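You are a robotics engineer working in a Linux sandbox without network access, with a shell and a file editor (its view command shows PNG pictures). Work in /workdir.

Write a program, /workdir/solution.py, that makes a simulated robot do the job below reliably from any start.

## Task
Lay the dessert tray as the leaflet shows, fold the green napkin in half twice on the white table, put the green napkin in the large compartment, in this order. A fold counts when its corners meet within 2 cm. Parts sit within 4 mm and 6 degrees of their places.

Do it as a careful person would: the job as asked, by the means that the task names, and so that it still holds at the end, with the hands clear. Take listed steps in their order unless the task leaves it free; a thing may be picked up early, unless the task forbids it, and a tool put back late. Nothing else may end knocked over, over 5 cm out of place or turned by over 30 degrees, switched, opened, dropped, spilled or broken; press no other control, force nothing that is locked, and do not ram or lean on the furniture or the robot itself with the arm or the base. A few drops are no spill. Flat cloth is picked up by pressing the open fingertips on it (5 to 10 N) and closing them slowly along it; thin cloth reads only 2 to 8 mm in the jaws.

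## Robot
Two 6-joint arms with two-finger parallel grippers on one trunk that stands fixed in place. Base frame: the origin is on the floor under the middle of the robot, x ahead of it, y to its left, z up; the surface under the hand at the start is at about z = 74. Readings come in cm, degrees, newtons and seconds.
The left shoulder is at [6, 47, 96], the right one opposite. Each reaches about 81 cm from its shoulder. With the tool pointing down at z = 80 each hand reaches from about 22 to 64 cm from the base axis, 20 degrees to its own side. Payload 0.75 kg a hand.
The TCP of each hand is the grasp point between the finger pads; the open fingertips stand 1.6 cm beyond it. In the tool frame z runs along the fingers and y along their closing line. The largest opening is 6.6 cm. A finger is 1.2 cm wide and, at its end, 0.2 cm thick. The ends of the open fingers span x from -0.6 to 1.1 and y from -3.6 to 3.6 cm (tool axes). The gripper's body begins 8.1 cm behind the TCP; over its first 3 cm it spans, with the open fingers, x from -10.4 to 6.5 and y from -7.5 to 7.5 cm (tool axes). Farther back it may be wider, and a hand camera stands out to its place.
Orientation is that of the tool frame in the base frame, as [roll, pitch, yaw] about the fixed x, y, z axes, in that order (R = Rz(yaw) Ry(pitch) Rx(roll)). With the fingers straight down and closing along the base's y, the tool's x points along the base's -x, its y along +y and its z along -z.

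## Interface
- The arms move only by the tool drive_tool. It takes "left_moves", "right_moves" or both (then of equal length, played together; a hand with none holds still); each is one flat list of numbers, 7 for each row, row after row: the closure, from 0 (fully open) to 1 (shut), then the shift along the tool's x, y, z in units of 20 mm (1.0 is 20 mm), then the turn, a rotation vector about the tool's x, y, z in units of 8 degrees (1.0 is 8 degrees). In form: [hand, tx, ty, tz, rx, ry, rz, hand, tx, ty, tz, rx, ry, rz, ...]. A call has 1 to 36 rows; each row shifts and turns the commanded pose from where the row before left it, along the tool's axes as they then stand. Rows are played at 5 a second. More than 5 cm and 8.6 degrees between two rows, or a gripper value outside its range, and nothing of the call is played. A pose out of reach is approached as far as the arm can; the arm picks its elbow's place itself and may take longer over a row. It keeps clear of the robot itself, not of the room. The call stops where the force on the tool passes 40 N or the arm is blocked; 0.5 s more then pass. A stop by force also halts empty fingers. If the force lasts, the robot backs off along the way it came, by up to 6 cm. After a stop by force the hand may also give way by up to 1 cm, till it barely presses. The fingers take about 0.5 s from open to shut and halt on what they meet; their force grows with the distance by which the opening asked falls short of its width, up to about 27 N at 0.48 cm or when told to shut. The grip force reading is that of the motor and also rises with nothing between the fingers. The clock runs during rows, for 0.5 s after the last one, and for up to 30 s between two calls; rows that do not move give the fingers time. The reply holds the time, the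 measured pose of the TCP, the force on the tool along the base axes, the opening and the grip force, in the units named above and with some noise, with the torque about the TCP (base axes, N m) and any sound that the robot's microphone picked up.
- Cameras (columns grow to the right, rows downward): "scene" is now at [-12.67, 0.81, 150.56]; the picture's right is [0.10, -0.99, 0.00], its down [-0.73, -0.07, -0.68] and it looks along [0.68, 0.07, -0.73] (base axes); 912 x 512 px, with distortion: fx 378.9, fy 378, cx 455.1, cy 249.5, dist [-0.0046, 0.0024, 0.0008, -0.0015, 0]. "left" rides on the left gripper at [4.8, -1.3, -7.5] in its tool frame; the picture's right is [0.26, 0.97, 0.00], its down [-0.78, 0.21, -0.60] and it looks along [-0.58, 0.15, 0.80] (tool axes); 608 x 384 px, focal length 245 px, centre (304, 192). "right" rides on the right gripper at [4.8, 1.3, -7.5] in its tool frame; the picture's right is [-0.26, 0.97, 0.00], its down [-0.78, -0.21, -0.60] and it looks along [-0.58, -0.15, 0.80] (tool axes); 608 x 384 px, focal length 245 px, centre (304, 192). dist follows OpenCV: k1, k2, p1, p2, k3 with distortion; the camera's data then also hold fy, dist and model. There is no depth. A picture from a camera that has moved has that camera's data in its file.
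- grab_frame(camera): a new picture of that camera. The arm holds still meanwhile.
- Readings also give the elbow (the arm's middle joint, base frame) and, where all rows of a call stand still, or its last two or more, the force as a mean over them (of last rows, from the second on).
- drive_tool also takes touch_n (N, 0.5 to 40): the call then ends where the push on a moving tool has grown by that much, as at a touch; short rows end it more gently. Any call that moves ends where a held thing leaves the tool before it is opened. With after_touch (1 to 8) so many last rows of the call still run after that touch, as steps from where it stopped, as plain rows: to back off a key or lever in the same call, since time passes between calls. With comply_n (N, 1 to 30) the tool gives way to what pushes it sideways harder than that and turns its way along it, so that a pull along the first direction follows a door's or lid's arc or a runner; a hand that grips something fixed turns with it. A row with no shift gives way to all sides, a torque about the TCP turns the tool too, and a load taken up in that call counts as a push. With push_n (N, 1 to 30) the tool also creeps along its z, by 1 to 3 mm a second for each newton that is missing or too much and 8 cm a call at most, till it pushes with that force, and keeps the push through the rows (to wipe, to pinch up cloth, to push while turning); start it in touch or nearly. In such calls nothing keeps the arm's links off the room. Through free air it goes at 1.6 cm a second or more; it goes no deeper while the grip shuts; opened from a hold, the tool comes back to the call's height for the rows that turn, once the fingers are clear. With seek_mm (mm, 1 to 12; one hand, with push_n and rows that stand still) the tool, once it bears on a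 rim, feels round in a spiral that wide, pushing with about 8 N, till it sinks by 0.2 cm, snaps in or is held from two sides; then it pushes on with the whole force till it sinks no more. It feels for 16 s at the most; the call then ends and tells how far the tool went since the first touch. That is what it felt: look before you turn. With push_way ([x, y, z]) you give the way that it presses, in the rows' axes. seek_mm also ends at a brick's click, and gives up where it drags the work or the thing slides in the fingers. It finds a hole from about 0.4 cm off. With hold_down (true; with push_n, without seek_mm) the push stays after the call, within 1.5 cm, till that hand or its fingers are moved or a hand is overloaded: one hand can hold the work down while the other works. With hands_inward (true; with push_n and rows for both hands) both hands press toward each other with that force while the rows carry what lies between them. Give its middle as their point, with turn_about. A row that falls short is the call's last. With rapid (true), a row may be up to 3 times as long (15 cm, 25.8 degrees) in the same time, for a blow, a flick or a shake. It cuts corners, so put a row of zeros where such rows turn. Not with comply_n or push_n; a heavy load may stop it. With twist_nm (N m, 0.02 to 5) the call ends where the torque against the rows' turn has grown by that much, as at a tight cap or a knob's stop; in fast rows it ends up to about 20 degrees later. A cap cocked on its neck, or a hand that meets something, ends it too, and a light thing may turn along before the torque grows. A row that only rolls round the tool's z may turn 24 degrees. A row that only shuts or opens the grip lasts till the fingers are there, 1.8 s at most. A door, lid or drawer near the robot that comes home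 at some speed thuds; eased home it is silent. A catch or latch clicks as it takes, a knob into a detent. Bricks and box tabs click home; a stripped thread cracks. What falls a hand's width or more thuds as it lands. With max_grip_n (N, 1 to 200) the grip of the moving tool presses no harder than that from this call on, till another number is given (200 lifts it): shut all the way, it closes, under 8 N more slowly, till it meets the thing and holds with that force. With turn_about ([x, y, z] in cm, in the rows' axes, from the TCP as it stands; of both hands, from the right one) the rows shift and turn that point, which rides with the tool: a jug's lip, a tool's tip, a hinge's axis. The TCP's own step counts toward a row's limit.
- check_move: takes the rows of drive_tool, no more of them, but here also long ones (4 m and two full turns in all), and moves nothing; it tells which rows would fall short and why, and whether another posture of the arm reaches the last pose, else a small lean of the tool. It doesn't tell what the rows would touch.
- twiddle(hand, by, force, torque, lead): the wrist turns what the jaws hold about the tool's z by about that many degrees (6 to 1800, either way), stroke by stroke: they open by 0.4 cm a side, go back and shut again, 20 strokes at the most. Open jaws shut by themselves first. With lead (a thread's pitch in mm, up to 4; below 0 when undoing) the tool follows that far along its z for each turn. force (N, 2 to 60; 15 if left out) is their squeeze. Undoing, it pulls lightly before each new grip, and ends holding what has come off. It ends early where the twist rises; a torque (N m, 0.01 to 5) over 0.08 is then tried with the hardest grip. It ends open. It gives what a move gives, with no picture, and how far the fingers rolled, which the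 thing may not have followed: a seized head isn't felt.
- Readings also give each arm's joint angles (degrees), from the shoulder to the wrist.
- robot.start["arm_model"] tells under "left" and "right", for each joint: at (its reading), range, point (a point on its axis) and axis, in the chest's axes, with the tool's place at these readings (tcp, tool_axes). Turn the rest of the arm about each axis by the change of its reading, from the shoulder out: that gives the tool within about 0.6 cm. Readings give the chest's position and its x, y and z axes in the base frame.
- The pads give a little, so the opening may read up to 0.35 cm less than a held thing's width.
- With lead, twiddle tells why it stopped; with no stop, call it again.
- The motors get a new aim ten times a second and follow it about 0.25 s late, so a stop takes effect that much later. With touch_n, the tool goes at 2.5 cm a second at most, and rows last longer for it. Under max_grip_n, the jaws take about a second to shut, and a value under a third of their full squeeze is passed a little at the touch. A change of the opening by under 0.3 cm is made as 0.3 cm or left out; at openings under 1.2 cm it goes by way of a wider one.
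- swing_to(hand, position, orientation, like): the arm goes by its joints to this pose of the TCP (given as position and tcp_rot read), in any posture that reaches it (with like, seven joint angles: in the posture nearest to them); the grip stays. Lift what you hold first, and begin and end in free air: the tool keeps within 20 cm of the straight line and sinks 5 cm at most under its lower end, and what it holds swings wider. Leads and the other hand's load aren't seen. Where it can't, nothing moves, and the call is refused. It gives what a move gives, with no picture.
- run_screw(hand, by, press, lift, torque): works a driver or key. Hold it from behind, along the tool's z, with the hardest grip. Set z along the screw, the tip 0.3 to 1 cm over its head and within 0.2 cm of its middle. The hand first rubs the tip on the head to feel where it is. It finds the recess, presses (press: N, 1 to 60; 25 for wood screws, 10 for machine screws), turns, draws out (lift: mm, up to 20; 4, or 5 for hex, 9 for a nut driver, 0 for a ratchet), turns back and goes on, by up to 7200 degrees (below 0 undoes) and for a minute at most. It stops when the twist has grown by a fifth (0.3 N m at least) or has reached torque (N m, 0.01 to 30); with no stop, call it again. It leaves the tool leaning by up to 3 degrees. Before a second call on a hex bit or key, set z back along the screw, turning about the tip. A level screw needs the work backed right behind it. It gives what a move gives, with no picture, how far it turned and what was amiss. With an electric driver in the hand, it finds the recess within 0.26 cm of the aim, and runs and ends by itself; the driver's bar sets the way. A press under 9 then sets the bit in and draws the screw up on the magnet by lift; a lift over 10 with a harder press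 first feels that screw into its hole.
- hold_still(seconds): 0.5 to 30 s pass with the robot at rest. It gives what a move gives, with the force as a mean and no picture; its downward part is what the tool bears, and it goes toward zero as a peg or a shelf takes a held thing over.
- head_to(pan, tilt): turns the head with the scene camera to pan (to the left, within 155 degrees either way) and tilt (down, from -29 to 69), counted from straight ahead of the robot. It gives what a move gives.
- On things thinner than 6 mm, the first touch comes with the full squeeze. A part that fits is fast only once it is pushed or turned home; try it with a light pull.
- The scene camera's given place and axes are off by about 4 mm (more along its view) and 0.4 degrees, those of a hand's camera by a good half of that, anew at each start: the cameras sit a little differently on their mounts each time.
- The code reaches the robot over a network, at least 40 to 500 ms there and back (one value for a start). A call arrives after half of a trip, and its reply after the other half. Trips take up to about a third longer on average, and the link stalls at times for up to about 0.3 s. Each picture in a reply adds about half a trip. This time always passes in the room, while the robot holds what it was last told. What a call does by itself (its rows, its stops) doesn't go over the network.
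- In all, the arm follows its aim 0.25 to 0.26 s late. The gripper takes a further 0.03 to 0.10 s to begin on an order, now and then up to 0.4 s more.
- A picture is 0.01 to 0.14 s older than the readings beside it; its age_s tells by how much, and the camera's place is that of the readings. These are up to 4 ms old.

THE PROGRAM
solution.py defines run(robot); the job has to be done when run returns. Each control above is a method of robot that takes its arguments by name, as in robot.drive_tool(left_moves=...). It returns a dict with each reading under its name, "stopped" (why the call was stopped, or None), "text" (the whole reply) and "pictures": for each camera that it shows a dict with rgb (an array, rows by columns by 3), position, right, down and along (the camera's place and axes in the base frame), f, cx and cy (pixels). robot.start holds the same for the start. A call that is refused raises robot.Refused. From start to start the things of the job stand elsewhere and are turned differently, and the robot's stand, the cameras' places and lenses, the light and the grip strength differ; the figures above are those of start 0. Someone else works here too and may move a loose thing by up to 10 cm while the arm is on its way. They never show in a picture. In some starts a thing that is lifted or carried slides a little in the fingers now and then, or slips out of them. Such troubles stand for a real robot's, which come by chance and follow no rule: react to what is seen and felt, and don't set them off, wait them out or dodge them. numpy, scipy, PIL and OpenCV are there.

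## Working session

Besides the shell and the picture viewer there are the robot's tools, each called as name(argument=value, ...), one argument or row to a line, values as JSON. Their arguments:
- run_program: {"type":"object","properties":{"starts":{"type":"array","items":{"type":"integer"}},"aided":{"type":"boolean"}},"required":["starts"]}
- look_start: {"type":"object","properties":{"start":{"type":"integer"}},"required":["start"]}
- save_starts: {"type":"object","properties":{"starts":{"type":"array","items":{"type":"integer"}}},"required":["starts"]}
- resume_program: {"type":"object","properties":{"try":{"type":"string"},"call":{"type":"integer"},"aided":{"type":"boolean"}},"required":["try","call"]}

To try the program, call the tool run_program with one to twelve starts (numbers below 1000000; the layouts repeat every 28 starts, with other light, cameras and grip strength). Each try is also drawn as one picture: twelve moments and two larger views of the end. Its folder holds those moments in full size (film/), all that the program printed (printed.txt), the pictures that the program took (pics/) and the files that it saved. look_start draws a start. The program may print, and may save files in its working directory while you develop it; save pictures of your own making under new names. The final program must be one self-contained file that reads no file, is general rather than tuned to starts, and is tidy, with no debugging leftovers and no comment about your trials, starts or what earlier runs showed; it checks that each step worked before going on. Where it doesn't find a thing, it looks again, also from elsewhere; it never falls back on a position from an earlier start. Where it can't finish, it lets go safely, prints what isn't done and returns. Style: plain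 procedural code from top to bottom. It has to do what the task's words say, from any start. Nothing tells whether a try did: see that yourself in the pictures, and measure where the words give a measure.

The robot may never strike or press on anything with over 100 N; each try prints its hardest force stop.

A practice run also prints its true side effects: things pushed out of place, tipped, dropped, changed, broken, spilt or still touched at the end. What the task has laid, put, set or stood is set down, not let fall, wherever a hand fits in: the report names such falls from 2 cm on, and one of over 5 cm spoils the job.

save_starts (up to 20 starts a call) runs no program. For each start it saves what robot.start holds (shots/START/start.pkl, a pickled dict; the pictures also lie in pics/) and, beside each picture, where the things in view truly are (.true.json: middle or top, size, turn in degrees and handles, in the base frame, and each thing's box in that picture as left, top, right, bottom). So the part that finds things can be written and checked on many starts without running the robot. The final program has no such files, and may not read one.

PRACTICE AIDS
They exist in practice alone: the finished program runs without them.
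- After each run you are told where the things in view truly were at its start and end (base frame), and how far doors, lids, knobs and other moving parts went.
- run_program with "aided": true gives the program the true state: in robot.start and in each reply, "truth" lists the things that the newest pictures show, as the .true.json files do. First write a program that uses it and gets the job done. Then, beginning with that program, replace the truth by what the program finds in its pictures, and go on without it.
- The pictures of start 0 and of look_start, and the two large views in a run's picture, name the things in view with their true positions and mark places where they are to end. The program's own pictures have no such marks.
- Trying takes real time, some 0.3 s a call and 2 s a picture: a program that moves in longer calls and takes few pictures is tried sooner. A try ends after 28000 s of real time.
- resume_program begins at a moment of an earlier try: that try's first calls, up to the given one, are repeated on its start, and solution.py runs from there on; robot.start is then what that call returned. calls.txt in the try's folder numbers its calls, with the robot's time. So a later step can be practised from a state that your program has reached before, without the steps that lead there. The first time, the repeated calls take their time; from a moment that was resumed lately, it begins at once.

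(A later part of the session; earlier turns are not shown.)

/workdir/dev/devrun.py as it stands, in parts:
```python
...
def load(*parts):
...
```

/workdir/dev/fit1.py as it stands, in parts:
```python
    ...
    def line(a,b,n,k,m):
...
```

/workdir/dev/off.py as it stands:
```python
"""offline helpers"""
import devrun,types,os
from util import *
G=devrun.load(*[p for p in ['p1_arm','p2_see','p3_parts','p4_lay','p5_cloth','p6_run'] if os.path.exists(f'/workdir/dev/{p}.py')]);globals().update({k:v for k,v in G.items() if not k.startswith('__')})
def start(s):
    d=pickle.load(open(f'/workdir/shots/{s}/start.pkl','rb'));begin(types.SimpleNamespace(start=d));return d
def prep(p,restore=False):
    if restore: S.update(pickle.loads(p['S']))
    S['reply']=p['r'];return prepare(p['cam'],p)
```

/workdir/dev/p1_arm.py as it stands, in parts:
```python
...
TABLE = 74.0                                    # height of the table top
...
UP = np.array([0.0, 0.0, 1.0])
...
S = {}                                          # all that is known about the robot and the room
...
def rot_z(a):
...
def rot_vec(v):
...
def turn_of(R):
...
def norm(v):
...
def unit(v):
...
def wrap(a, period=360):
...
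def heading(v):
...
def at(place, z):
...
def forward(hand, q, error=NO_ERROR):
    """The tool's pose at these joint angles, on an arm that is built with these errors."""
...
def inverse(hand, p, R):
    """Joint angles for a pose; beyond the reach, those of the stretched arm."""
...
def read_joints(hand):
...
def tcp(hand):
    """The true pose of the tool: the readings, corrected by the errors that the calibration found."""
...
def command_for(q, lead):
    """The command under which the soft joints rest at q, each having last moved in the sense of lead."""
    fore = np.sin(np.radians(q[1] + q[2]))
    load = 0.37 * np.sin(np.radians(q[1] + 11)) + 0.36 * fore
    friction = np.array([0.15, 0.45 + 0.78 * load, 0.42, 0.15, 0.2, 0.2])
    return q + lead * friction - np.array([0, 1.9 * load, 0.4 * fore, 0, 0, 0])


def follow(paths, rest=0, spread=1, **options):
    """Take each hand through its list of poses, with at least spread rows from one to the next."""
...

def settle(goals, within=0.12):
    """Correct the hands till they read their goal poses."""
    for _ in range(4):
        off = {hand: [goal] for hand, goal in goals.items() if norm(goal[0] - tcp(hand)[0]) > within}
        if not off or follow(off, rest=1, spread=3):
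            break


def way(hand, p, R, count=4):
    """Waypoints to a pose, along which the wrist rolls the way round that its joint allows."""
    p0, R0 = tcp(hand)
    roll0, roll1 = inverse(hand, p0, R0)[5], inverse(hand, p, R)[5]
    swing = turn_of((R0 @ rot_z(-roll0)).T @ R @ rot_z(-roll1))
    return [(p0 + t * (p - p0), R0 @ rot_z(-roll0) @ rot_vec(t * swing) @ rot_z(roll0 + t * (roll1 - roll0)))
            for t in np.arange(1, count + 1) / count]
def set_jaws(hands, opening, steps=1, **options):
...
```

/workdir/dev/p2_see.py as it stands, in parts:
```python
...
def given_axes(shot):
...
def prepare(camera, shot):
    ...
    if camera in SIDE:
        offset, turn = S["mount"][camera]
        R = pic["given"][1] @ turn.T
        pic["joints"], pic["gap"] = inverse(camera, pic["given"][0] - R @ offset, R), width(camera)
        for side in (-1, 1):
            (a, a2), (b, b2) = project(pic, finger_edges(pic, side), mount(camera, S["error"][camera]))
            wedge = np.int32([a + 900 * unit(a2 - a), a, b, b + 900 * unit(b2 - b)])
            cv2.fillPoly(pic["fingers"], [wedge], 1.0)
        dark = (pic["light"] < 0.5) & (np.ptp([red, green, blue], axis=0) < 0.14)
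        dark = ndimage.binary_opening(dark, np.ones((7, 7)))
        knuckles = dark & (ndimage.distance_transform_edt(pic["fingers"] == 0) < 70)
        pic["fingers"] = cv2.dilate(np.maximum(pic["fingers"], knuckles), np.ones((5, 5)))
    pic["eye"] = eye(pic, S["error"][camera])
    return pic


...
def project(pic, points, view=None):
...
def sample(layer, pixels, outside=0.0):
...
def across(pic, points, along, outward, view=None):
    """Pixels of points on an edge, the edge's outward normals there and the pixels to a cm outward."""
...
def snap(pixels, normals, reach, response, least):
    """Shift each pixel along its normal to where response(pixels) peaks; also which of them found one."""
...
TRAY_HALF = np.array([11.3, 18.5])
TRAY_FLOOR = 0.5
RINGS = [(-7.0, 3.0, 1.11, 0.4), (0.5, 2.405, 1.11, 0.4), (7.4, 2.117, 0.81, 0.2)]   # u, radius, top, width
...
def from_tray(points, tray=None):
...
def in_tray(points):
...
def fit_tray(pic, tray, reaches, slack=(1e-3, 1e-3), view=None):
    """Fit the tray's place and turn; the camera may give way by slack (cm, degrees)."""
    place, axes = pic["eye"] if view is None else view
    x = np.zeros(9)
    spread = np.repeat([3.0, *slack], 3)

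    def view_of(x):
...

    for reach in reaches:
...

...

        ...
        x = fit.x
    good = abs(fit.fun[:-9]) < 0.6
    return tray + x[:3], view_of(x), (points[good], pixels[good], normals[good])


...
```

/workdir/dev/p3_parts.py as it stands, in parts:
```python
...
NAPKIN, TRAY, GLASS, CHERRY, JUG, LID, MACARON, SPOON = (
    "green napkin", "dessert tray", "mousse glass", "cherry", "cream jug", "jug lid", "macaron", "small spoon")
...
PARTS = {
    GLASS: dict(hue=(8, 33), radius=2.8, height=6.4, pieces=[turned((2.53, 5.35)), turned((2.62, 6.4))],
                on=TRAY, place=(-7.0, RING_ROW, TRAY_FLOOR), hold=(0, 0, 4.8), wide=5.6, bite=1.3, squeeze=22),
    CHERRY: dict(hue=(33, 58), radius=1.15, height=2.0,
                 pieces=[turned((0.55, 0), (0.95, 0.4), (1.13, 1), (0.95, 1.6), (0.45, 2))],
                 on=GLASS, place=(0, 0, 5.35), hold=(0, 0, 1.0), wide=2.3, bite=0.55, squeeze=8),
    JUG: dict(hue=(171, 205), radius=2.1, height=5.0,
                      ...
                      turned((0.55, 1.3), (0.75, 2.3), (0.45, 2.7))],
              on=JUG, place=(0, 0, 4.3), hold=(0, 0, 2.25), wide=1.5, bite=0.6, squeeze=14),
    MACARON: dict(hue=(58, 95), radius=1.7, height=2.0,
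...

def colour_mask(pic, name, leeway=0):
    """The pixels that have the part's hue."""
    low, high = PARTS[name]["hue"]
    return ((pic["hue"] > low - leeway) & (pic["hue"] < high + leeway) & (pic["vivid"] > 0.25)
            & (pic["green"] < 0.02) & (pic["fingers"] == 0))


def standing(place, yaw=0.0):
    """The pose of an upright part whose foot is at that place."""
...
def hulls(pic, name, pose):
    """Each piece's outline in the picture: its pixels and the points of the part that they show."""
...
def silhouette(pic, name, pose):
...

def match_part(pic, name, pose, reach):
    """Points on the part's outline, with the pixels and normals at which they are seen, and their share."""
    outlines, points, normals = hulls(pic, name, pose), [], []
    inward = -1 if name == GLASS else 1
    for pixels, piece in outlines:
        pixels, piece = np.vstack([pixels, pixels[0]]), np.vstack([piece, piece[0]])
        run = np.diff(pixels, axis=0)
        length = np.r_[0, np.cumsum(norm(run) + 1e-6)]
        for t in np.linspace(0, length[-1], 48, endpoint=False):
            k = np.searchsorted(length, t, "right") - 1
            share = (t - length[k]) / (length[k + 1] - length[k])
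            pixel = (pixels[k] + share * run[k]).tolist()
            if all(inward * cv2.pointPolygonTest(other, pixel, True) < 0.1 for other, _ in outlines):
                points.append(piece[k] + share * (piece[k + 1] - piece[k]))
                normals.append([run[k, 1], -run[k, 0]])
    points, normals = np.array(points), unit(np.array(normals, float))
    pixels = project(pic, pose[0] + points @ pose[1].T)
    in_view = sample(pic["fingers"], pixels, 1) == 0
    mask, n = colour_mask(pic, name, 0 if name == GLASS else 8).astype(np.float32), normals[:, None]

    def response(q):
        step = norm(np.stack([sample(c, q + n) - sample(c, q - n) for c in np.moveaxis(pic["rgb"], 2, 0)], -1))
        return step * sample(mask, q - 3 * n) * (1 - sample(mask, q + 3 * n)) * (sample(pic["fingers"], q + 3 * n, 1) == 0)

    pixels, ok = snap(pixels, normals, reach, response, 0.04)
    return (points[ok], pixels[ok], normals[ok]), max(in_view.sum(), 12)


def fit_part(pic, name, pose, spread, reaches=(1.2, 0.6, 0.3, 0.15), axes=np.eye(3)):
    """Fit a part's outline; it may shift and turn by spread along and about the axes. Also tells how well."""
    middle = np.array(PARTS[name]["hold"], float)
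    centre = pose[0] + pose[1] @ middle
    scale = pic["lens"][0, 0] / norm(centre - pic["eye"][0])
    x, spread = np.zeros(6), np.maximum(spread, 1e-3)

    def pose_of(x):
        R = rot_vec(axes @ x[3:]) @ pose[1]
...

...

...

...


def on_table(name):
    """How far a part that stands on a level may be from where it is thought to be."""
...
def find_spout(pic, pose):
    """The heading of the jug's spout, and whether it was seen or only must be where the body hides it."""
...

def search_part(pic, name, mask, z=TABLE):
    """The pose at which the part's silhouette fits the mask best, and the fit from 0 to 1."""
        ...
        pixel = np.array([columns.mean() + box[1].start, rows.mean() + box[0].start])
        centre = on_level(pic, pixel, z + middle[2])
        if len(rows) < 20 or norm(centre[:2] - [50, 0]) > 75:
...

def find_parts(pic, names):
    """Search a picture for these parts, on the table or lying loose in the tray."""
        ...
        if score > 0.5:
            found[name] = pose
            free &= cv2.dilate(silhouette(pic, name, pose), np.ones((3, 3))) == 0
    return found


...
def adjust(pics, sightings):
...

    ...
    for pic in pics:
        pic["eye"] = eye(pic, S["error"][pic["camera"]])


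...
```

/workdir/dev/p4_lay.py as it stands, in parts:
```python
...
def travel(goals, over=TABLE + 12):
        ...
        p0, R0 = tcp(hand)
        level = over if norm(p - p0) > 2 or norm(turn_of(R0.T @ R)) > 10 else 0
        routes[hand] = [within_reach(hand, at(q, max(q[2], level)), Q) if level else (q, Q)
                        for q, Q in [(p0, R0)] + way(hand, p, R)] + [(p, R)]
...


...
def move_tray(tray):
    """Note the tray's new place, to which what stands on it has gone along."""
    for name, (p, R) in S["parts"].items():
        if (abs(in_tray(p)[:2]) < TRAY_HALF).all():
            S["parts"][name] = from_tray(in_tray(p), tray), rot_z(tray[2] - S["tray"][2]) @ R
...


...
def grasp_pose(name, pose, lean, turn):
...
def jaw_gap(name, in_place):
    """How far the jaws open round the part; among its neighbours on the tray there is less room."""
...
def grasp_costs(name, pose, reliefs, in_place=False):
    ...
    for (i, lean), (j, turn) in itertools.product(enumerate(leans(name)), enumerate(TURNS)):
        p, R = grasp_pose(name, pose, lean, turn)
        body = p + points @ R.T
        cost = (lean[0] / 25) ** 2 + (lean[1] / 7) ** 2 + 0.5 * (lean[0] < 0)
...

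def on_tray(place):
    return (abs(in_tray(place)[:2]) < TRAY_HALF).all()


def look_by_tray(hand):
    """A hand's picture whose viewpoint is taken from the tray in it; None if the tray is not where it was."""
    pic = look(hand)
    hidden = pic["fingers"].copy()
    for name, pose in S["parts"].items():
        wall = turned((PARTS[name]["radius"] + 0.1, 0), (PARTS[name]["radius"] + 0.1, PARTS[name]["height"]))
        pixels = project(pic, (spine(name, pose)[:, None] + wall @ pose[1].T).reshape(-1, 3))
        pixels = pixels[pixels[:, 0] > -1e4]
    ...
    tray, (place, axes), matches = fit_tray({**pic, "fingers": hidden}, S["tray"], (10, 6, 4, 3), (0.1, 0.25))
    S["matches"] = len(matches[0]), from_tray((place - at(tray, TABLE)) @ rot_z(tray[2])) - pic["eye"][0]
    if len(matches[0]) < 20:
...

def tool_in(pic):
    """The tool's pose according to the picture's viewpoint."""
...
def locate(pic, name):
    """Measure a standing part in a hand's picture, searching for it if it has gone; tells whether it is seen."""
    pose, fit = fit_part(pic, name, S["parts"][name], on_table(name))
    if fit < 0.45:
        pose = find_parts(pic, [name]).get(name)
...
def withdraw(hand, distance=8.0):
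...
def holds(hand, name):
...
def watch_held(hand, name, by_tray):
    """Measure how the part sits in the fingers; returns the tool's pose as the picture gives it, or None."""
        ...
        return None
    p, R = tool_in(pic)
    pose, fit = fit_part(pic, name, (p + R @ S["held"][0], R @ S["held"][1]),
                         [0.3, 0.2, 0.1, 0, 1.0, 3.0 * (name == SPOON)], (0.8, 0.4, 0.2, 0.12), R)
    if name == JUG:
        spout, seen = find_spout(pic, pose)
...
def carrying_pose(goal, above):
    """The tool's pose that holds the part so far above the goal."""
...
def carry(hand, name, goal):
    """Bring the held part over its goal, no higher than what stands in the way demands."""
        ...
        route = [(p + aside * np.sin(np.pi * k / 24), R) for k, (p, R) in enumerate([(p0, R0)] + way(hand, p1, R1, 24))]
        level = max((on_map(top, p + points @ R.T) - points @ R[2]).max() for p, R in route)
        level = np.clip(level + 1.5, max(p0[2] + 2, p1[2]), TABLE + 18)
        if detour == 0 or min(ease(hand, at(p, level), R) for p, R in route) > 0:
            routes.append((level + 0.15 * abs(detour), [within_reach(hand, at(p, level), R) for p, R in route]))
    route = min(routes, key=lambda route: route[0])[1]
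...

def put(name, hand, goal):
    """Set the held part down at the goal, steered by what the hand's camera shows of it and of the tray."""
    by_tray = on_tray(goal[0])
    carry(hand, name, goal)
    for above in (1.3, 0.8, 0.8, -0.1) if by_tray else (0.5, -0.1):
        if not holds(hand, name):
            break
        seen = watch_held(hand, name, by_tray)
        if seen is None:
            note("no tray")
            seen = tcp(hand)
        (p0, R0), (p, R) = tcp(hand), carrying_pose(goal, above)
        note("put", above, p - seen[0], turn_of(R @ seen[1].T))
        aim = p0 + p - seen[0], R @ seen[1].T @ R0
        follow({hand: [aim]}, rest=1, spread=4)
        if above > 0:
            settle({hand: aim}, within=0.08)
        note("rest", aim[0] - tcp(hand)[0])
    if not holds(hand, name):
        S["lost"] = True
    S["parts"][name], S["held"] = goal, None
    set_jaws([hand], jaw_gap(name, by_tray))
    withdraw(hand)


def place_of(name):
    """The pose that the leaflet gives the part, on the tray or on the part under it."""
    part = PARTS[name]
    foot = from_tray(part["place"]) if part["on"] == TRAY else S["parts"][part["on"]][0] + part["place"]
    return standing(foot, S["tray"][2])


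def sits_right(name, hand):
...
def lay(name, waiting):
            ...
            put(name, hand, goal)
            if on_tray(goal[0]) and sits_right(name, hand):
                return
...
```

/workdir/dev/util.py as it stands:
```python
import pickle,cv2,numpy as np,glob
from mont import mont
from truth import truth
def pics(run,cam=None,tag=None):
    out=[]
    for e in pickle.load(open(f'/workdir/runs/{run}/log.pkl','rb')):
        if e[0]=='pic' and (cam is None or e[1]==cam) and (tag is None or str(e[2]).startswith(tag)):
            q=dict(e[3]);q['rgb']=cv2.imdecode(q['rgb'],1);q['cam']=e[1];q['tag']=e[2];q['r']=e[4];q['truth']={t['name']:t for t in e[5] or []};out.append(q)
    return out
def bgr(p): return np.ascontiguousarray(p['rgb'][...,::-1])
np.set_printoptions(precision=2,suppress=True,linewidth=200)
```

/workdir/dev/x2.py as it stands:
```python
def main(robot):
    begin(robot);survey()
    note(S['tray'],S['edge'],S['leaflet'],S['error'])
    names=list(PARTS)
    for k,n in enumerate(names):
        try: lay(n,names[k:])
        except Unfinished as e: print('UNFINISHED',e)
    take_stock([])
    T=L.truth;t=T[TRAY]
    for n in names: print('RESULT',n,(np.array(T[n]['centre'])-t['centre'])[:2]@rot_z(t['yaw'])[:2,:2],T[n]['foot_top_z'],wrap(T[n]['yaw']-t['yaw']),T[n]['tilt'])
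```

View /workdir/dev/a.png

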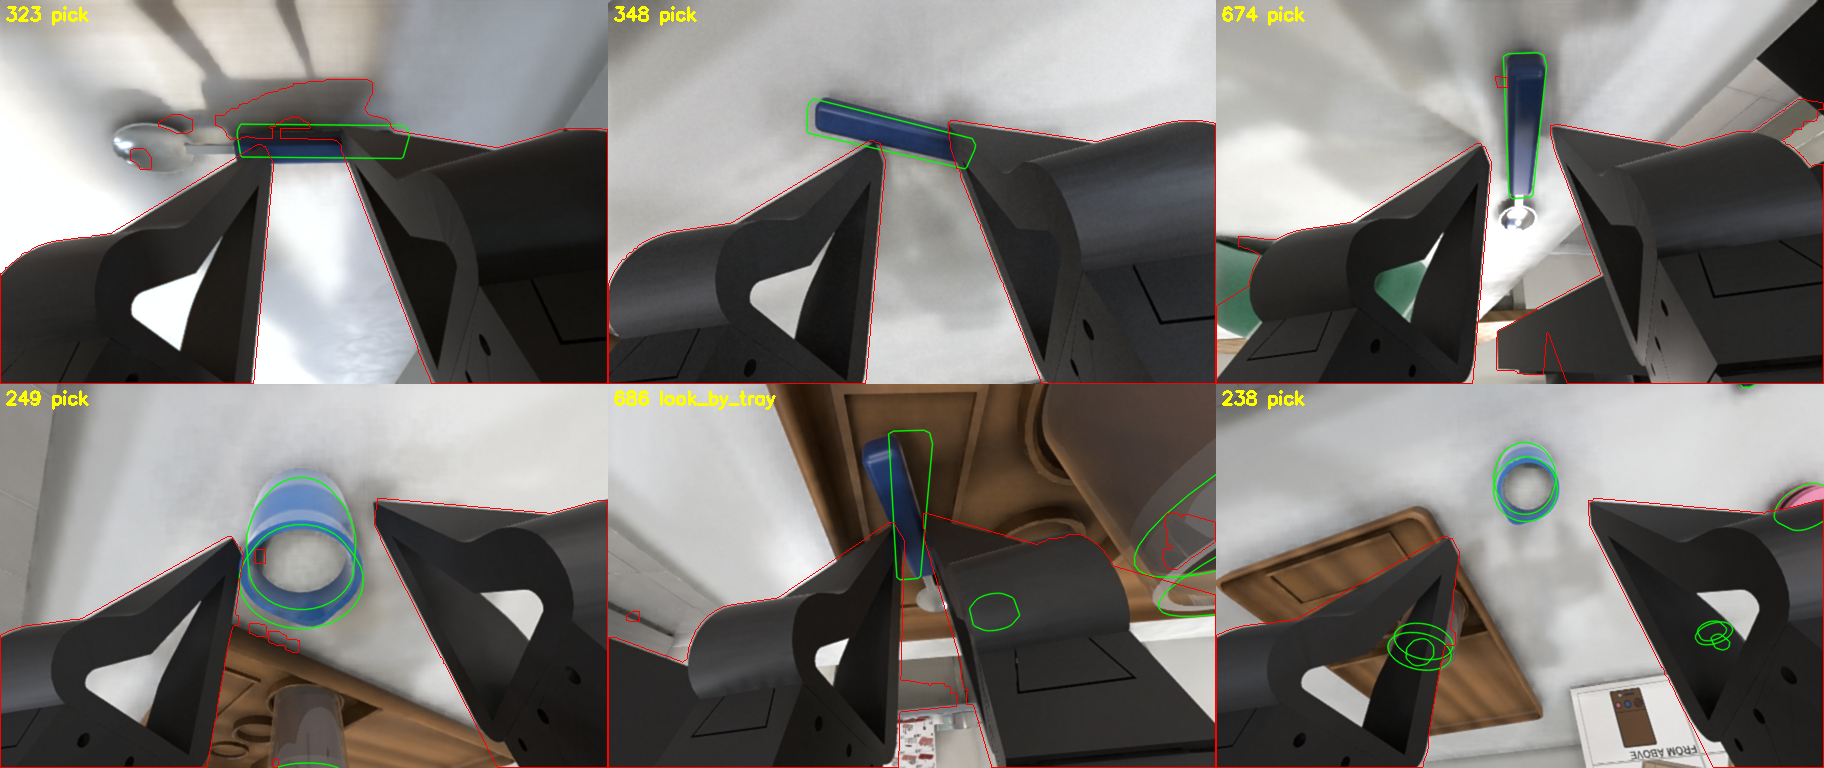

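```bash
cd /workdir/dev; cat > rep.py <<'E'
def rep(f,*pairs):
    s=open(f).read()
    for a,b in zip(pairs[::2],pairs[1::2]):
        if isinstance(a,tuple):
            i=s.index(a[0]);j=s.index(a[1],i+1) if a[1] else len(s);s=s[:i]+b+s[j:]
        else:
            assert a in s,a;s=s.replace(a,b)
    open(f,'w').write(s)
E
python - <<'E'
from rep import rep
rep('p2_see.py',('        dark = (pic["light"] < 0.5)','    pic["eye"] = eye'),'''            cv2.line(pic["fingers"], np.int32(a + 165 * unit(a2 - a)).tolist(), wedge[0].tolist(), 1.0, 60)
        pic["fingers"] = cv2.dilate(pic["fingers"], np.ones((5, 5)))
''','TRAY_FLOOR = 0.5','TRAY_FLOOR = 0.6',
'''    good = abs(fit.fun[:-9]) < 0.6
''','''    good = abs(fit.fun[:-9]) < reach / 4
''')
rep('p3_parts.py',('def match_part','def fit_part'),'''def match_part(pic, name, pose, reach):
    """Points on the part's outline, the pixels and normals at which they are seen, and how many are in view."""
    outlines, points, normals = hulls(pic, name, pose), [], []
    inward = -1 if name == GLASS else 1
    for pixels, piece in outlines[1:] if name == JUG else outlines:
        pixels, piece = np.vstack([pixels, pixels[0]]), np.vstack([piece, piece[0]])
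        run = np.diff(pixels, axis=0)
        length = np.r_[0, np.cumsum(norm(run) + 1e-6)]
        for t in np.linspace(0, length[-1], 48, endpoint=False):
            k = np.searchsorted(length, t, "right") - 1
            share = (t - length[k]) / (length[k + 1] - length[k])
            pixel = (pixels[k] + share * run[k]).tolist()
            if all(inward * cv2.pointPolygonTest(other, pixel, True) < 0.1 for other, _ in outlines):
                points.append(piece[k] + share * (piece[k + 1] - piece[k]))
                normals.append([run[k, 1], -run[k, 0]])
    if name == JUG:                             # its glazed belly mirrors the ground, but its mouth stands out
        rays = np.array([rot_z(heading(pose[1].T @ (pic["eye"][0] - pose[0])) + a)[:, 0] for a in range(-64, 65, 8)])
        mouth = 1.55 * rays + 5 * UP
        points += list(mouth)
        normals += list(across(pic, pose[0] + mouth @ pose[1].T, np.cross(rays, UP) @ pose[1].T, -rays @ pose[1].T)[1])
    points, normals = np.array(points), unit(np.array(normals, float))
    pixels, n = project(pic, pose[0] + points @ pose[1].T), normals[:, None]
    in_view = sample(pic["fingers"], pixels + 3 * normals, 1) == 0
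    mask = colour_mask(pic, name, 0 if name == GLASS else 10, 0.25 if name == GLASS else 0.15).astype(np.float32)
    tint = mask if name == GLASS else pic["rosy"] if name in (CHERRY, MACARON) else -pic["warm"]

    def response(q):
        step = norm(np.stack([sample(c, q + n) - sample(c, q - n) for c in np.moveaxis(pic["rgb"], 2, 0)], -1))
        fading = np.clip((sample(tint, q - 2.5 * n) - sample(tint, q + 2.5 * n)) / 0.15 - 0.5, 0, 1)
        return step * fading * sample(mask, q - 2.5 * n) * (sample(pic["fingers"], q + 3 * n, 1) == 0)

    pixels, ok = snap(pixels, normals, reach, response, 0.012)
    return (points[ok], pixels[ok], normals[ok]), max(in_view.sum(), 12)


''','leeway=0):','leeway=0, vivid=0.25):','(pic["vivid"] > 0.25)','(pic["vivid"] > vivid)',
'place=(0, 0, 5.35)','place=(0, 0, 5.5)','place=(0, 0, 4.3)','place=(0, 0, 4.2)',
'''def find_parts(''','''def on_tray(place):
    return (abs(in_tray(place)[:2]) < TRAY_HALF).all()


def level(name, place):
    """The height of the part's foot when it stands at that place."""
    ground, under = TABLE + TRAY_FLOOR * on_tray(place), S["parts"].get(PARTS[name]["on"])
    return ground + (PARTS[name]["place"][2] if under and norm(under[0][:2] - place[:2]) < 1.8 else 0)


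def find_parts(''',
'''            found[name] = pose
''','''            ray = (pic["eye"][0] - pose[0]) / (pic["eye"][0][2] - TABLE)
            feet = [pose[0] + z * ray for z in (TRAY_FLOOR + PARTS[name]["place"][2], TRAY_FLOOR)]
            found[name] = next((p for p in feet if abs(level(name, p) - p[2]) < 0.1), pose[0]), pose[1]
''','def search_part(pic, name, mask, z=TABLE)','def search_part(pic, name, mask)','z + middle[2]','TABLE + middle[2]')
rep('p4_lay.py',('def on_tray','def look_by_tray'),'',
'if (abs(in_tray(p)[:2]) < TRAY_HALF).all():','if on_tray(p):',
'''        p, R = grasp_pose(name, pose, lean, turn)
        body''','''        if name == SPOON and turn % 180:
            continue
        p, R = grasp_pose(name, pose, lean, turn)
        body''',
'''    pose, fit = fit_part(pic, name, S["parts"][name], on_table(name))
''','''    p, R = S["parts"][name]
    pose, fit = fit_part(pic, name, (at(p, level(name, p)), R), on_table(name))
''',
'''    foot = from_tray(part["place"]) if part["on"] == TRAY else S["parts"][part["on"]][0] + part["place"]
    return standing(foot, S["tray"][2])''','''    foot = from_tray(part["place"]) if part["on"] == TRAY else S["parts"][part["on"]][0]
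    return standing(at(foot, level(name, foot)), S["tray"][2])''',
'level = over','height = over','max(q[2], level)), Q) if level else','max(q[2], height)), Q) if height else',
'level = max(','height = max(','level = np.clip(level','height = np.clip(height','at(p, level)','at(p, height)','(level + 0.15','(height + 0.15')
rep('p1_arm.py',('def settle','def way'),'''def settle(goals, within=0.12):
    """Correct the hands till they read their goal poses, or bear on something."""
    pushed = dict.fromkeys(goals, 0.0)
    for _ in range(4):
        before = {hand: tcp(hand)[0] for hand in goals}
        off = {hand: [goal] for hand, goal in goals.items()
               if norm(goal[0] - before[hand]) > within and pushed[hand] < 0.6}
        if not off or follow(off, rest=1, spread=3):
            break
        for hand in off:
            pushed[hand] += tcp(hand)[0][2] - goals[hand][0][2]


''')
E
cat > t11.py <<'E'
from off import *
import sys
G['note']=lambda *a:0
for run in sys.argv[2:]:
  for raw in pics(run):
    who=raw['who'].split('>');n=sys.argv[1]
    if who[-2]!='pick' and who[-3]!='sits_right': continue
    S.update(pickle.loads(raw['S']));T=raw['truth'];t=T[TRAY]
    S['reply']=raw['r']
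    if norm((tcp(raw['cam'])[0]-T[n]['centre'])[:2])>3: continue
    q=prep(raw,True);G['look']=lambda h:q
    tp=at((np.array(T[n]['centre'])-t['centre'])@rot_z(t['yaw']),T[n]['foot_top_z'][0]-74);pose=standing(from_tray(tp),T[n]['yaw']-t['yaw']+S['tray'][2])
    if n==JUG and T[LID]['centre'][2]>77: continue
    for m in (GLASS,JUG): S['parts'][m]=standing(from_tray(at((np.array(T[m]['centre'])-t['centre'])@rot_z(t['yaw']),T[m]['foot_top_z'][0]-74)))
    S['parts'][n]=pose
    if on_tray(pose[0]): look_by_tray(0)
    p,f=fit_part(q,n,pose,on_table(n))
    print(run[-2:],raw['n'],'T' if on_tray(pose[0]) else ' ','%.0f'%(q['eye'][0][2]-74),p[0]-pose[0],'%.2f'%f,*([round(wrap(find_spout(q,p)[0]-heading(pose[1][:,0]))),find_spout(q,p)[1]] if n==JUG else []))
E
python t11.py 'cream jug' 007_start2 007_start12 | column -c 200;  python t11.py cherry 007_start2 007_start12 | column -c 200
```

```text
bash: column: command not found
Exception ignored on flushing sys.stdout:
BrokenPipeError: [Errno 32] Broken pipe
bash: column: command not found
Exception ignored on flushing sys.stdout:
BrokenPipeError: [Errno 32] Broken pipe
```

```bash
cd /workdir/dev; python t11.py 'cream jug' 007_start2 007_start12 | paste - - -;  python t11.py cherry 007_start2 007_start12 | paste - - -
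```

```text
t2 145   19 [-0.1   0.06  0.01] 0.87 -2 True	t2 148   19 [-0.16 -0.02 -0.01] 0.87 -2 True	t2 153   15 [-0.16 -0.02 -0.03] 0.79 -2 True
t2 156   10 [-0.19 -0.06 -0.13] 0.86 -3 True	t2 180 T 20 [ 0.17 -0.13  0.03] 0.84 -1 True	t2 183 T 19 [-0.03  0.01  0.03] 0.82 -31 False
t2 186 T 19 [ 0.16 -0.16  0.04] 0.84 -3 True	t2 189 T 19 [ 0.19 -0.13  0.03] 0.84 -1 True	t2 192 T 19 [-0.02  0.    0.03] 0.84 -30 False
t2 195 T 19 [ 0.17 -0.16  0.03] 0.87 -3 True	t2 200 T 20 [-0.01 -0.01  0.02] 0.84 -75 False	t2 203 T 19 [ 0.19 -0.14  0.03] 0.84 -2 True
t2 206 T 19 [-0.03 -0.04  0.02] 0.80 -6 False	12 112   20 [-0.42 -0.04  0.01] 0.87 2 True	12 115   20 [-0.22  0.04  0.  ] 0.84 -1 True
12 121   15 [-0.2   0.05 -0.02] 0.79 -1 True	12 125   10 [-0.21  0.09 -0.1 ] 0.73 -1 True	12 155 T 20 [0.02 0.32 0.04] 0.89 0 True
12 158 T 20 [0.03 0.36 0.03] 0.87 0 True	12 164 T 15 [0.05 0.5  0.01] 0.89 0 True	12 168 T 11 [ 0.04  0.59 -0.06] 0.83 0 True
12 197 T 20 [-0.15  0.56  0.02] 0.78 0 True	12 200 T 20 [-0.15  0.54  0.03] 0.78 -133 False	12 203 T 20 [-0.13  0.27  0.03] 0.64 23 False
12 206 T 20 [-0.15  0.57  0.02] 0.82 0 True	12 211 T 20 [-0.23  0.44  0.03] 0.59 0 True	12 214 T 19 [-0.13  0.52  0.03] 0.73 -140 False
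12 217 T 20 [-0.13  0.26  0.02] 0.64 22 False	12 220 T 19 [-0.15  0.6   0.02] 0.82 0 True	
t2 58   19 [ 0.14 -0.08 -0.02] 0.75	t2 64   12 [ 0.13 -0.07 -0.06] 0.83	t2 67   9 [ 0.1  -0.12 -0.13] 0.88
t2 90 T 24 [-0.01 -0.09  0.  ] 0.79	t2 95 T 24 [-0.02 -0.07  0.  ] 0.75	t2 100 T 24 [-0.02 -0.06  0.  ] 0.79
t2 104 T 17 [-0.02 -0.09 -0.02] 0.69	t2 110 T 24 [ 0.01 -0.04 -0.  ] 0.83	t2 115 T 24 [ 0.03 -0.05  0.  ] 0.81
t2 120 T 24 [-0.   -0.05  0.  ] 0.83	t2 125 T 24 [ 0.03 -0.06  0.01] 0.83	t2 130 T 24 [ 0.01 -0.05  0.  ] 0.83
t2 135 T 24 [ 0.01 -0.05  0.  ] 0.85	t2 140 T 24 [ 0.01 -0.03 -0.  ] 0.83	12 68   18 [-0.09 -0.12 -0.02] 0.71
12 74   12 [-0.12 -0.13 -0.08] 0.90	12 80   9 [-0.14 -0.16 -0.13] 0.92	12 109 T 24 [ 0.1  -0.03  0.01] 0.90
```

```bash
cd /workdir/dev; cat > tr.py <<'E'
from off import *
import sys
for run in sys.argv[2:]:
  last=None
  for raw in pics(run):
    t=raw['truth'].get(sys.argv[1])
    if t:
      v=(t['centre'],t['yaw'],t.get('tilt'))
      if v!=last: print(run,raw['n'],raw['who'][-30:],*v);last=v
E
python tr.py 'dessert tray' 007_start12 007_start11 | head -12; python tr.py 'cream jug' 007_start12 | head -9; sed -n '/^128 width/,/^158/p' ../runs/007_start12/out.txt | cut -c1-120; python v.py 007_start12 133 151 155
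```

```text
007_start12 3 main>survey>overview>look [48.6, -44.9, 75.0] 87.0 0
007_start12 175 t>watch_held>look_by_tray>look [48.4, -44.9, 75.0] 87.0 0
007_start12 333 y>sits_right>look_by_tray>look [48.1, -45.0, 75.0] 87.0 0
007_start11 3 main>survey>overview>look [48.8, -26.7, 75.0] -87.0 0
007_start11 81 t>watch_held>look_by_tray>look [48.8, -26.6, 75.0] -88.0 0
007_start11 747 main>lay>pick>look [48.8, -26.4, 75.0] -88.0 0
007_start11 783 main>lay>pick>look [48.9, -26.4, 75.0] -88.0 0
007_start11 792 main>lay>pick>look [48.9, -26.3, 75.0] -88.0 0
007_start11 807 main>lay>pick>look [48.8, -26.2, 75.0] -88.0 0
007_start11 814 main>lay>pick>look [48.9, -26.2, 75.0] -88.0 0
007_start11 823 main>lay>pick>look [48.8, -26.2, 75.0] -88.0 0
007_start11 837 main>take_stock>overview>look [48.8, -26.1, 75.0] -89.0 0
007_start12 3 main>survey>overview>look [45.4, -10.5, 76.5] -75.0 0
007_start12 133 t>watch_held>look_by_tray>look [57.2, -45.2, 79.4] 87.0 1
007_start12 139 t>watch_held>look_by_tray>look [57.0, -45.2, 78.5] 86.0 1
007_start12 145 t>watch_held>look_by_tray>look [56.8, -45.0, 77.9] 86.0 0
007_start12 151 t>watch_held>look_by_tray>look [57.1, -45.1, 78.3] 87.0 0
007_start12 155 y>sits_right>look_by_tray>look [57.1, -44.8, 77.3] 88.0 7
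007_start12 175 t>watch_held>look_by_tray>look [57.3, -45.3, 79.7] 84.0 7
007_start12 181 t>watch_held>look_by_tray>look [56.8, -44.9, 78.4] 85.0 7
007_start12 187 t>watch_held>look_by_tray>look [56.8, -45.2, 78.1] 86.0 6
128 width 3.96
133 spout 1.02 True
133 held [-0.08 -0.13  0.09] [-0.   -0.31 -1.02] 0.41 (37, array([ 0.11, -0.07,  0.01]))
133 put 1.3 [-0.16  0.14 -0.87] [-0.43 -0.04 -1.14]
138 rest [-0.01  0.12  0.03]
139 spout 0.16 True
139 held [-0.06 -0.01  0.06] [ 0.   -0.27 -0.16] 0.45 (38, array([ 0.1 , -0.04,  0.07]))
139 put 0.8 [-0.04  0.06 -0.46] [-0.1   0.   -0.14]
144 rest [ 0.19 -0.11  0.16]
145 spout -1.37 True
145 held [-0.02  0.02  0.05] [-0.02 -0.22  1.37] 0.47 (40, array([ 0.14, -0.04,  0.06]))
145 put 0.8 [ 0.2  -0.13  0.24] [ 0.08 -0.51  0.86]
150 rest [-0.04 -0.05 -0.15]
151 spout 0.32 True
151 held [-0.04  0.    0.03] [ 0.   -0.15 -0.32] 0.49 (35, array([0.13, 0.02, 0.03]))
151 put -0.1 [-0.03 -0.11 -1.03] [-0.13 -0.11 -0.14]
152 rest [-0.12 -0.03 -0.4 ]
155 locate cream jug [0.01 0.4  0.01] 0.75
155 spout 88.0 True
155 sits cream jug [0.01 0.4  0.01] [0.   0.   1.14] in tray [ 0.9  -8.51  0.51] (83, array([ 0.06, -0.09,  0.05]))
155 PLAN cream jug right (0, 0) 0 [ 56.99 -44.41  74.5 ] 0.83
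158 locate cream jug [-0.08  0.03  0.02] 0.64
```

View /workdir/dev/a.png

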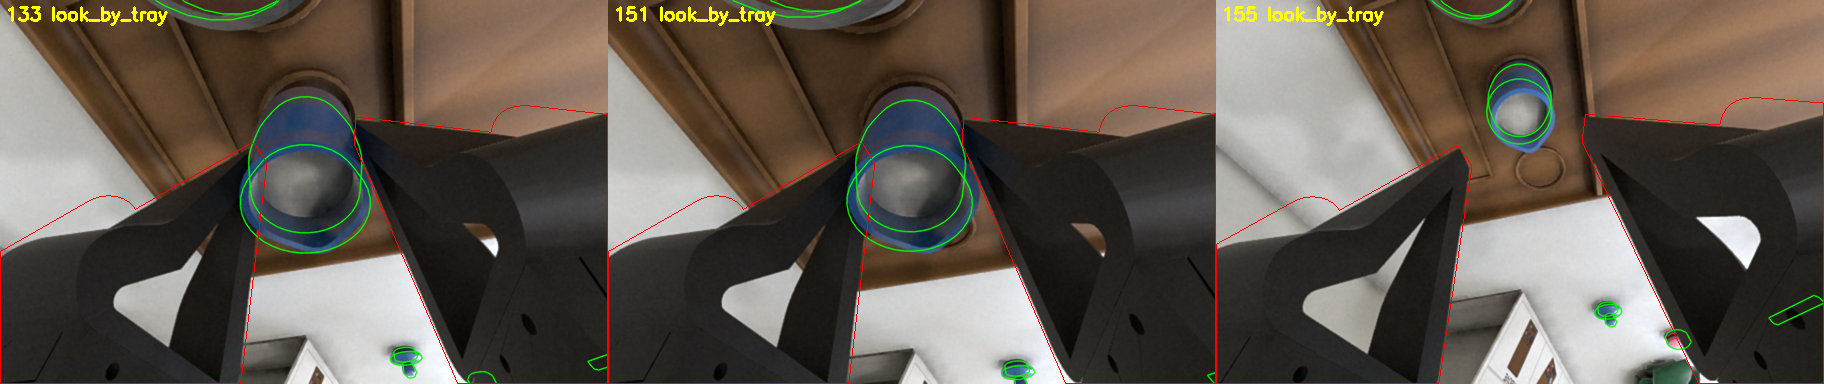

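```bash
cd /workdir/dev; cat > fr.py <<'E'
from off import *
import sys
def data(run,h):
    log=pickle.load(open(f'/workdir/runs/{run}/log.pkl','rb'));d=start(int(run.split('start')[1])%28)
    q0=read_joints(h);p,R=forward(h,q0);c0=q0;out=[]
    for e in log:
        if e[0]!='drive_tool' or h+'_moves' not in e[1]: continue
        if e[3]['stopped']: break
        for row in np.reshape(e[1][h+'_moves'],(-1,7)): p=p+R@row[1:4]*2;R=R@rot_vec(row[4:]*8)
        S['reply']=e[3];q=read_joints(h);c=inverse(h,p,R);out.append((e[4],e[2],q,c,q-q0,c-c0));q0,c0=q,c
    return out
if __name__=='__main__':
  for n,who,q,c,dq,dc in data(sys.argv[1],'right'):
    if int(sys.argv[2])<=n<=int(sys.argv[3]): print(n,who[-20:-13],'dc',dc,'dq',dq,'lag',c-command_for(q,0*q))
  print(q,command_for(q,np.ones(6))-command_for(q,np.zeros(6)))
E
python fr.py 007_start12 131 152
```

```text
131 ry>move dc [ -20.22    4.91   -6.41   -0.39    2.91 -101.1 ] dq [ -19.92    2.21   -5.02   -0.11    2.39 -101.1 ] lag [-0.27  1.73 -0.58 -0.14  0.45 -0.27]
132 ry>move dc [-0.26  1.68 -0.45 -0.21 -1.21  0.  ] dq [-0.37  1.8  -0.77  0.03 -0.65 -0.34] lag [-0.15  1.61 -0.27 -0.37 -0.11  0.07]
134 lay>put dc [ 0.64  0.6   1.59 -0.49 -1.35  2.12] dq [ 0.28  0.8   0.95 -0.48 -1.52  1.79] lag [ 0.2   1.41  0.37 -0.38  0.06  0.4 ]
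135 >settle dc [ 0.07 -2.04 -1.08 -0.    0.59 -0.  ] dq [ 0.15 -0.04 -0.85 -0.1   0.82  0.15] lag [ 0.12 -0.58  0.14 -0.28 -0.17  0.25]
136 >settle dc [-0.39 -0.14  1.47 -0.01 -1.04  0.  ] dq [-0.08 -0.    0.97 -0.05 -1.06  0.09] lag [-0.19 -0.73  0.64 -0.24 -0.15  0.16]
137 >settle dc [ 0.   -0.16 -1.17  0.    0.82 -0.71] dq [-0.03 -0.06 -0.31 -0.08  0.47 -0.4 ] lag [-0.17 -0.82 -0.21 -0.15  0.2  -0.15]
138 >settle dc [ 0.   -0.09 -0.    0.51 -0.   -0.  ] dq [-0.08 -0.03 -0.07  0.1  -0.02 -0.24] lag [-0.08 -0.89 -0.14  0.26  0.21  0.09]
140 lay>put dc [ 0.42  2.27  1.05  0.02 -1.01  0.71] dq [ 0.1  -0.03  0.54  0.5  -0.86  0.28] lag [ 0.23  1.41  0.37 -0.22  0.06  0.51]
141 >settle dc [ 0.    0.44 -1.18 -0.92  0.66 -0.01] dq [ 0.07  0.19 -0.04 -0.56  0.03  0.35] lag [ 0.16  1.66 -0.78 -0.58  0.69  0.15]
142 >settle dc [-0.36  0.25 -0.31 -0.01  0.23 -0.72] dq [-0.01  0.28 -0.54 -0.46  0.21 -0.2 ] lag [-0.19  1.65 -0.54 -0.12  0.71 -0.37]
143 >settle dc [-0.   -0.01  1.1   0.7  -0.    0.01] dq [-0.11  0.21  0.26  0.8   0.22 -0.58] lag [-0.08  1.42  0.29 -0.23  0.49  0.22]
144 >settle dc [ 0.38 -2.07 -0.03 -0.71 -0.58  0.86] dq [ 0.25 -0.04 -0.03 -0.56  0.17  0.73] lag [ 0.05 -0.61  0.3  -0.38 -0.27  0.36]
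146 lay>put dc [-0.48 -0.24  0.   -0.   -0.22 -1.47] dq [-0.21 -0.08  0.01 -0.2  -0.46 -0.71] lag [-0.22 -0.76  0.29 -0.18 -0.03 -0.4 ]
147 >settle dc [ 0.   -0.15 -0.93  0.56  0.64 -0.36] dq [-0.16 -0.1  -0.41  0.35  0.36 -0.35] lag [-0.06 -0.81 -0.23  0.04  0.25 -0.4 ]
148 >settle dc [ 0.48 -0.    1.17 -0.   -0.    0.  ] dq [ 0.32  0.02  0.27  0.18  0.18 -0.36] lag [ 0.1  -0.83  0.67 -0.15  0.06 -0.05]
149 >settle dc [-0.43 -0.   -0.   -0.57 -0.7   0.76] dq [-0.3  -0.04  0.17 -0.24 -0.9   0.32] lag [-0.03 -0.79  0.5  -0.48  0.26  0.39]
150 >settle dc [ 0.47  0.01 -0.97  0.01  1.   -0.01] dq [ 0.22  0.   -0.51 -0.    1.13  0.19] lag [ 0.23 -0.78  0.04 -0.47  0.13  0.19]
152 lay>put dc [-0.39  2.81  1.26 -0.19 -1.87  0.01] dq [-0.1   0.36  0.68 -0.03 -1.76 -0.12] lag [-0.07  1.67  0.61 -0.62  0.02  0.32]
[63.81 45.14 77.67 -2.83 57.18 76.06] [0.15 0.93 0.42 0.15 0.2  0.2 ]
```

```bash
cd /workdir/dev; cat > t12.py <<'E'
from off import *
start(12);A=[];B=[];C=[];D=[]
for raw in pics('007_start12'):
    h=raw['cam']
    if h=='scene': continue
    r=raw['r'];S['reply']=r;j=np.delete(r[h+'_joint angles'],2);p,R=forward(h,j)
    A.append(j-read_joints(h));B.append(p-r[h+'_position']);C.append(np.r_[h=='right',turn_of(R.T@given_axes(raw)@S['mount'][h][1].T),R.T@(raw['position']-p)-S['mount'][h][0]])
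print(np.mean(A,0),np.std(A,0),np.mean(B,0),np.std(B,0));C=np.array(C)
for k in (0,1): print(np.median(C[C[:,0]==k],0),np.std(C[C[:,0]==k],0))
E
python t12.py
```

```text
[ 5.65  0.11 -0.1   1.04 -0.01 -4.78] [24.74  0.05  0.06  8.07  0.06 26.99] [ 0.03  5.11 -0.05] [ 0.03 21.72  0.03]
[  0.    34.02  -0.03  77.34  45.73 -10.32 -46.7 ] [  0.    68.17   0.05 101.97  26.54  45.99  20.99]
[ 1.   -0.03  0.02  0.06  0.    0.05 -0.07] [0.   0.07 0.08 0.04 0.09 0.1  0.03]
```

```bash
cd /workdir/dev; sed -i "s/j=np.delete(r\[h+'_joint angles'\],2);/j=np.delete(r[h+'_joint angles'],2)*(np.array([-1,1,1,-1,1,-1]) if h=='left' else 1);/" t12.py; cat >> t12.py <<'E'
from fr import data
for e in pickle.load(open('/workdir/runs/007_start12/log.pkl','rb')):
    if e[0]=='drive_tool' and (124<=e[4]<=128 or 140<=e[4]<=143): print(e[4],e[3]['right_joint angles'],e[3]['right_tcp_rot'],e[3]['right_position'])
E
python t12.py
```

```text
[-0.01  0.11 -0.1   0.01 -0.01 -0.05] [0.03 0.05 0.06 0.06 0.06 0.07] [ 0.03  0.01 -0.05] [0.03 0.03 0.03]
[ 0.   -0.06 -0.05 -0.05  0.02 -0.17 -0.09] [0.   0.05 0.05 0.03 0.04 0.06 0.03]
[ 1.   -0.03  0.02  0.06  0.    0.05 -0.07] [0.   0.07 0.08 0.04 0.09 0.1  0.03]
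124 [43.4, 50.2, 0.0, 66.6, -3.1, 63.6, 114.3] [179.2, 2.7, 110.4] [45.58, -10.93, 77.14]
126 [43.4, 50.4, 0.0, 66.6, -2.4, 63.1, 118.6] [179.1, 2.0, 105.9] [45.44, -10.69, 76.96]
127 [43.5, 50.6, 0.0, 66.2, -2.6, 63.3, 118.8] [179.0, 2.1, 105.8] [45.55, -10.63, 76.96]
128 [43.5, 50.6, 0.0, 66.1, -2.5, 63.3, 118.8] [179.0, 2.1, 105.8] [45.56, -10.61, 76.95]
140 [3.7, 43.3, 0.0, 76.6, -2.9, 59.7, -81.5] [-179.3, -2.4, -93.4] [57.0, -44.54, 78.8]
141 [3.8, 43.5, 0.0, 76.5, -3.4, 59.8, -81.2] [-179.4, -2.9, -93.4] [56.97, -44.65, 78.66]
142 [3.8, 43.8, 0.0, 76.0, -3.9, 60.0, -81.3] [-179.3, -3.3, -93.0] [57.16, -44.79, 78.67]
143 [3.7, 44.0, 0.0, 76.4, -3.1, 60.1, -81.9] [179.9, -2.7, -92.9] [56.84, -44.67, 78.35]
```

```bash
cd /workdir/dev; cat > t12.py <<'E'
from fr import *
for run,h in (('007_start2','right'),('007_start12','right'),('007_start11','right'),('007_start11','left')):
    D=[d for d in data(run,h) if any(w in d[1] for w in('settle','put>follow','pick>move','withdraw'))]
    q,c,dq,dc=[np.array([d[k] for d in D]) for k in (2,3,4,5)]
    lag=c-np.array([command_for(x,0*x) for x in q]);f=np.array([command_for(x,1+0*x)-command_for(x,0*x) for x in q]);o=[]
    for j in range(6):
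        k=(abs(dq[:,j])>.4)&(np.sign(dq[:,j])==np.sign(dc[:,j]));A=np.c_[np.sign(dq[k,j])*f[k,j],np.ones(k.sum())];x=np.linalg.lstsq(A,lag[k,j],rcond=None)[0];o.append('%.2f/%.2f/%.2f'%(*x,np.std(A@x-lag[k,j])))
    print(run,h,len(D),*o,sep='  ')
E
python t12.py
```

```text
007_start2  right  109  1.23/0.20/0.11  1.17/0.57/0.32  0.94/0.37/0.26  0.48/-0.14/0.14  0.75/-0.45/0.28  0.95/0.09/0.22
007_start12  right  168  0.41/0.10/0.08  1.22/0.64/0.60  0.82/-0.02/0.35  1.00/0.02/0.52  0.74/0.16/0.31  0.97/-0.02/0.33
007_start11  right  286  1.00/0.18/0.10  1.21/0.43/0.22  0.93/0.36/0.32  0.83/-0.03/0.39  0.95/-0.07/0.28  1.18/0.21/0.36
007_start11  left  22  5257078874235.70/-788561831135.25/0.02  1.39/0.27/0.10  0.76/0.64/0.19  0.03/-0.23/0.39  0.59/-0.38/0.30  1.10/0.09/0.33
```

```bash
cd /workdir/dev; python - <<'E'
from rep import rep
rep('p1_arm.py','[0.15, 0.45 + 0.78 * load, 0.42, 0.15, 0.2, 0.2]','[0.13, 0.52 + 0.9 * load, 0.35, 0.12, 0.15, 0.18]')
rep('p4_lay.py',('    S["matches"] = len','def tool_in'),'''    expected = np.sum(sample(hidden, project(pic, from_tray(TRAY_POINTS[TRAY_KINDS > 0])), 1) == 0)
    S["matches"] = len(matches[0]), int(expected), from_tray((place - at(tray, TABLE)) @ rot_z(tray[2])) - pic["eye"][0]
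    if len(matches[0]) < max(10, 0.4 * expected):
        return None
    if norm(S["matches"][2]) > 0.35:
        move_tray(tray)
    pic["eye"] = from_tray((place - at(tray, TABLE)) @ rot_z(tray[2])), rot_z(S["tray"][2] - tray[2]) @ axes
    return pic


''',
'''    p, R = tool_in(pic)
    pose, fit =''','''    p, R = tool_in(pic)
    if name == LID:                             # it has the jug's colour
        pic["fingers"] = np.maximum(pic["fingers"], cv2.dilate(silhouette(pic, JUG, S["parts"][JUG]), np.ones((5, 5))))
    pose, fit =''',
('def put(','def place_of'),'''def put(name, hand, goal):
    """Set the held part down at the goal, steered by what the hand's camera shows of it and of the tray."""
    by_tray, origin, lowered = on_tray(goal[0]), S["parts"][name], False
    carry(hand, name, goal)
    for attempt in range(16):
        if not holds(hand, name):
            break
        seen = watch_held(hand, name, by_tray)
        if seen is None and attempt == 0 and not on_tray(origin[0]):
            S["lost"] = True                    # the tray has gone: put the part back and look for it
            note("no tray", S["matches"])
            return put(name, hand, origin)
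        (p0, R0), (p, R) = tcp(hand), carrying_pose(goal, 0)
        seen = seen or (p0, R0)
        off = seen[0] - p
        note("put", off, turn_of(R @ seen[1].T))
        if lowered and (attempt > 13 or not by_tray or off[2] < 0.22 and norm(off[:2]) < 0.2 + 0.01 * attempt):
            break
        lowered = attempt > 12 or not by_tray or 0.55 < off[2] < 1.4 and norm(off[:2]) < 0.09 + 0.012 * attempt
        aim = p0 - off + (-0.1 if lowered else 1.1 if attempt == 0 else 0.8) * UP, R @ seen[1].T @ R0
        follow({hand: [aim]}, rest=1, spread=4 if by_tray else 7)
        if lowered and tcp(hand)[0][2] - aim[0][2] > 0.25:
            follow({hand: [aim]}, rest=1, spread=2)
    if not holds(hand, name):
        note("DROPPED")
        S["lost"] = True
    S["parts"][name], S["held"] = goal, None
    set_jaws([hand], jaw_gap(name, by_tray))
    withdraw(hand)


''',
'if on_tray(goal[0]) and sits_right','if on_tray(goal[0]) and not S.get("lost") and sits_right')
E
cat > res.sh <<'E'
#!/bin/bash
# summary of runs with prefix $1
for d in /workdir/runs/$1_start*; do echo "== ${d##*/} $(grep ^real $d/out.txt) plans $(grep -c PLAN $d/out.txt) puts $(grep -c ' put ' $d/out.txt)"; grep -e UNFIN -e STOP -e DROP -e 'no tray' -e Error $d/out.txt | cut -c1-110 | head -6; grep RESULT $d/out.txt | cut -c8- | tr '\n' '|'; echo; done
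E
chmod +x res.sh
python - <<'E'
from rep import rep
rep('x2.py',("    for n in names: print",None),'''    for n in names:
        m=PARTS[n]['on'] if PARTS[n]['on']!=TRAY else n;e=(np.array(T[n]['centre'])-t['centre'])[:2]@rot_z(t['yaw'])[:2,:2]-PARTS[m]['place'][:2]
        print('RESULT',n[-3:],'%.0f,%.0f'%tuple(e*10),*(['y%d'%wrap(T[n]['yaw']-t['yaw'])] if n in(JUG,SPOON) else []),*(['TILT',T[n]['tilt']] if T[n]['tilt'] else []))
''')
E
```

```text
(no output)
```

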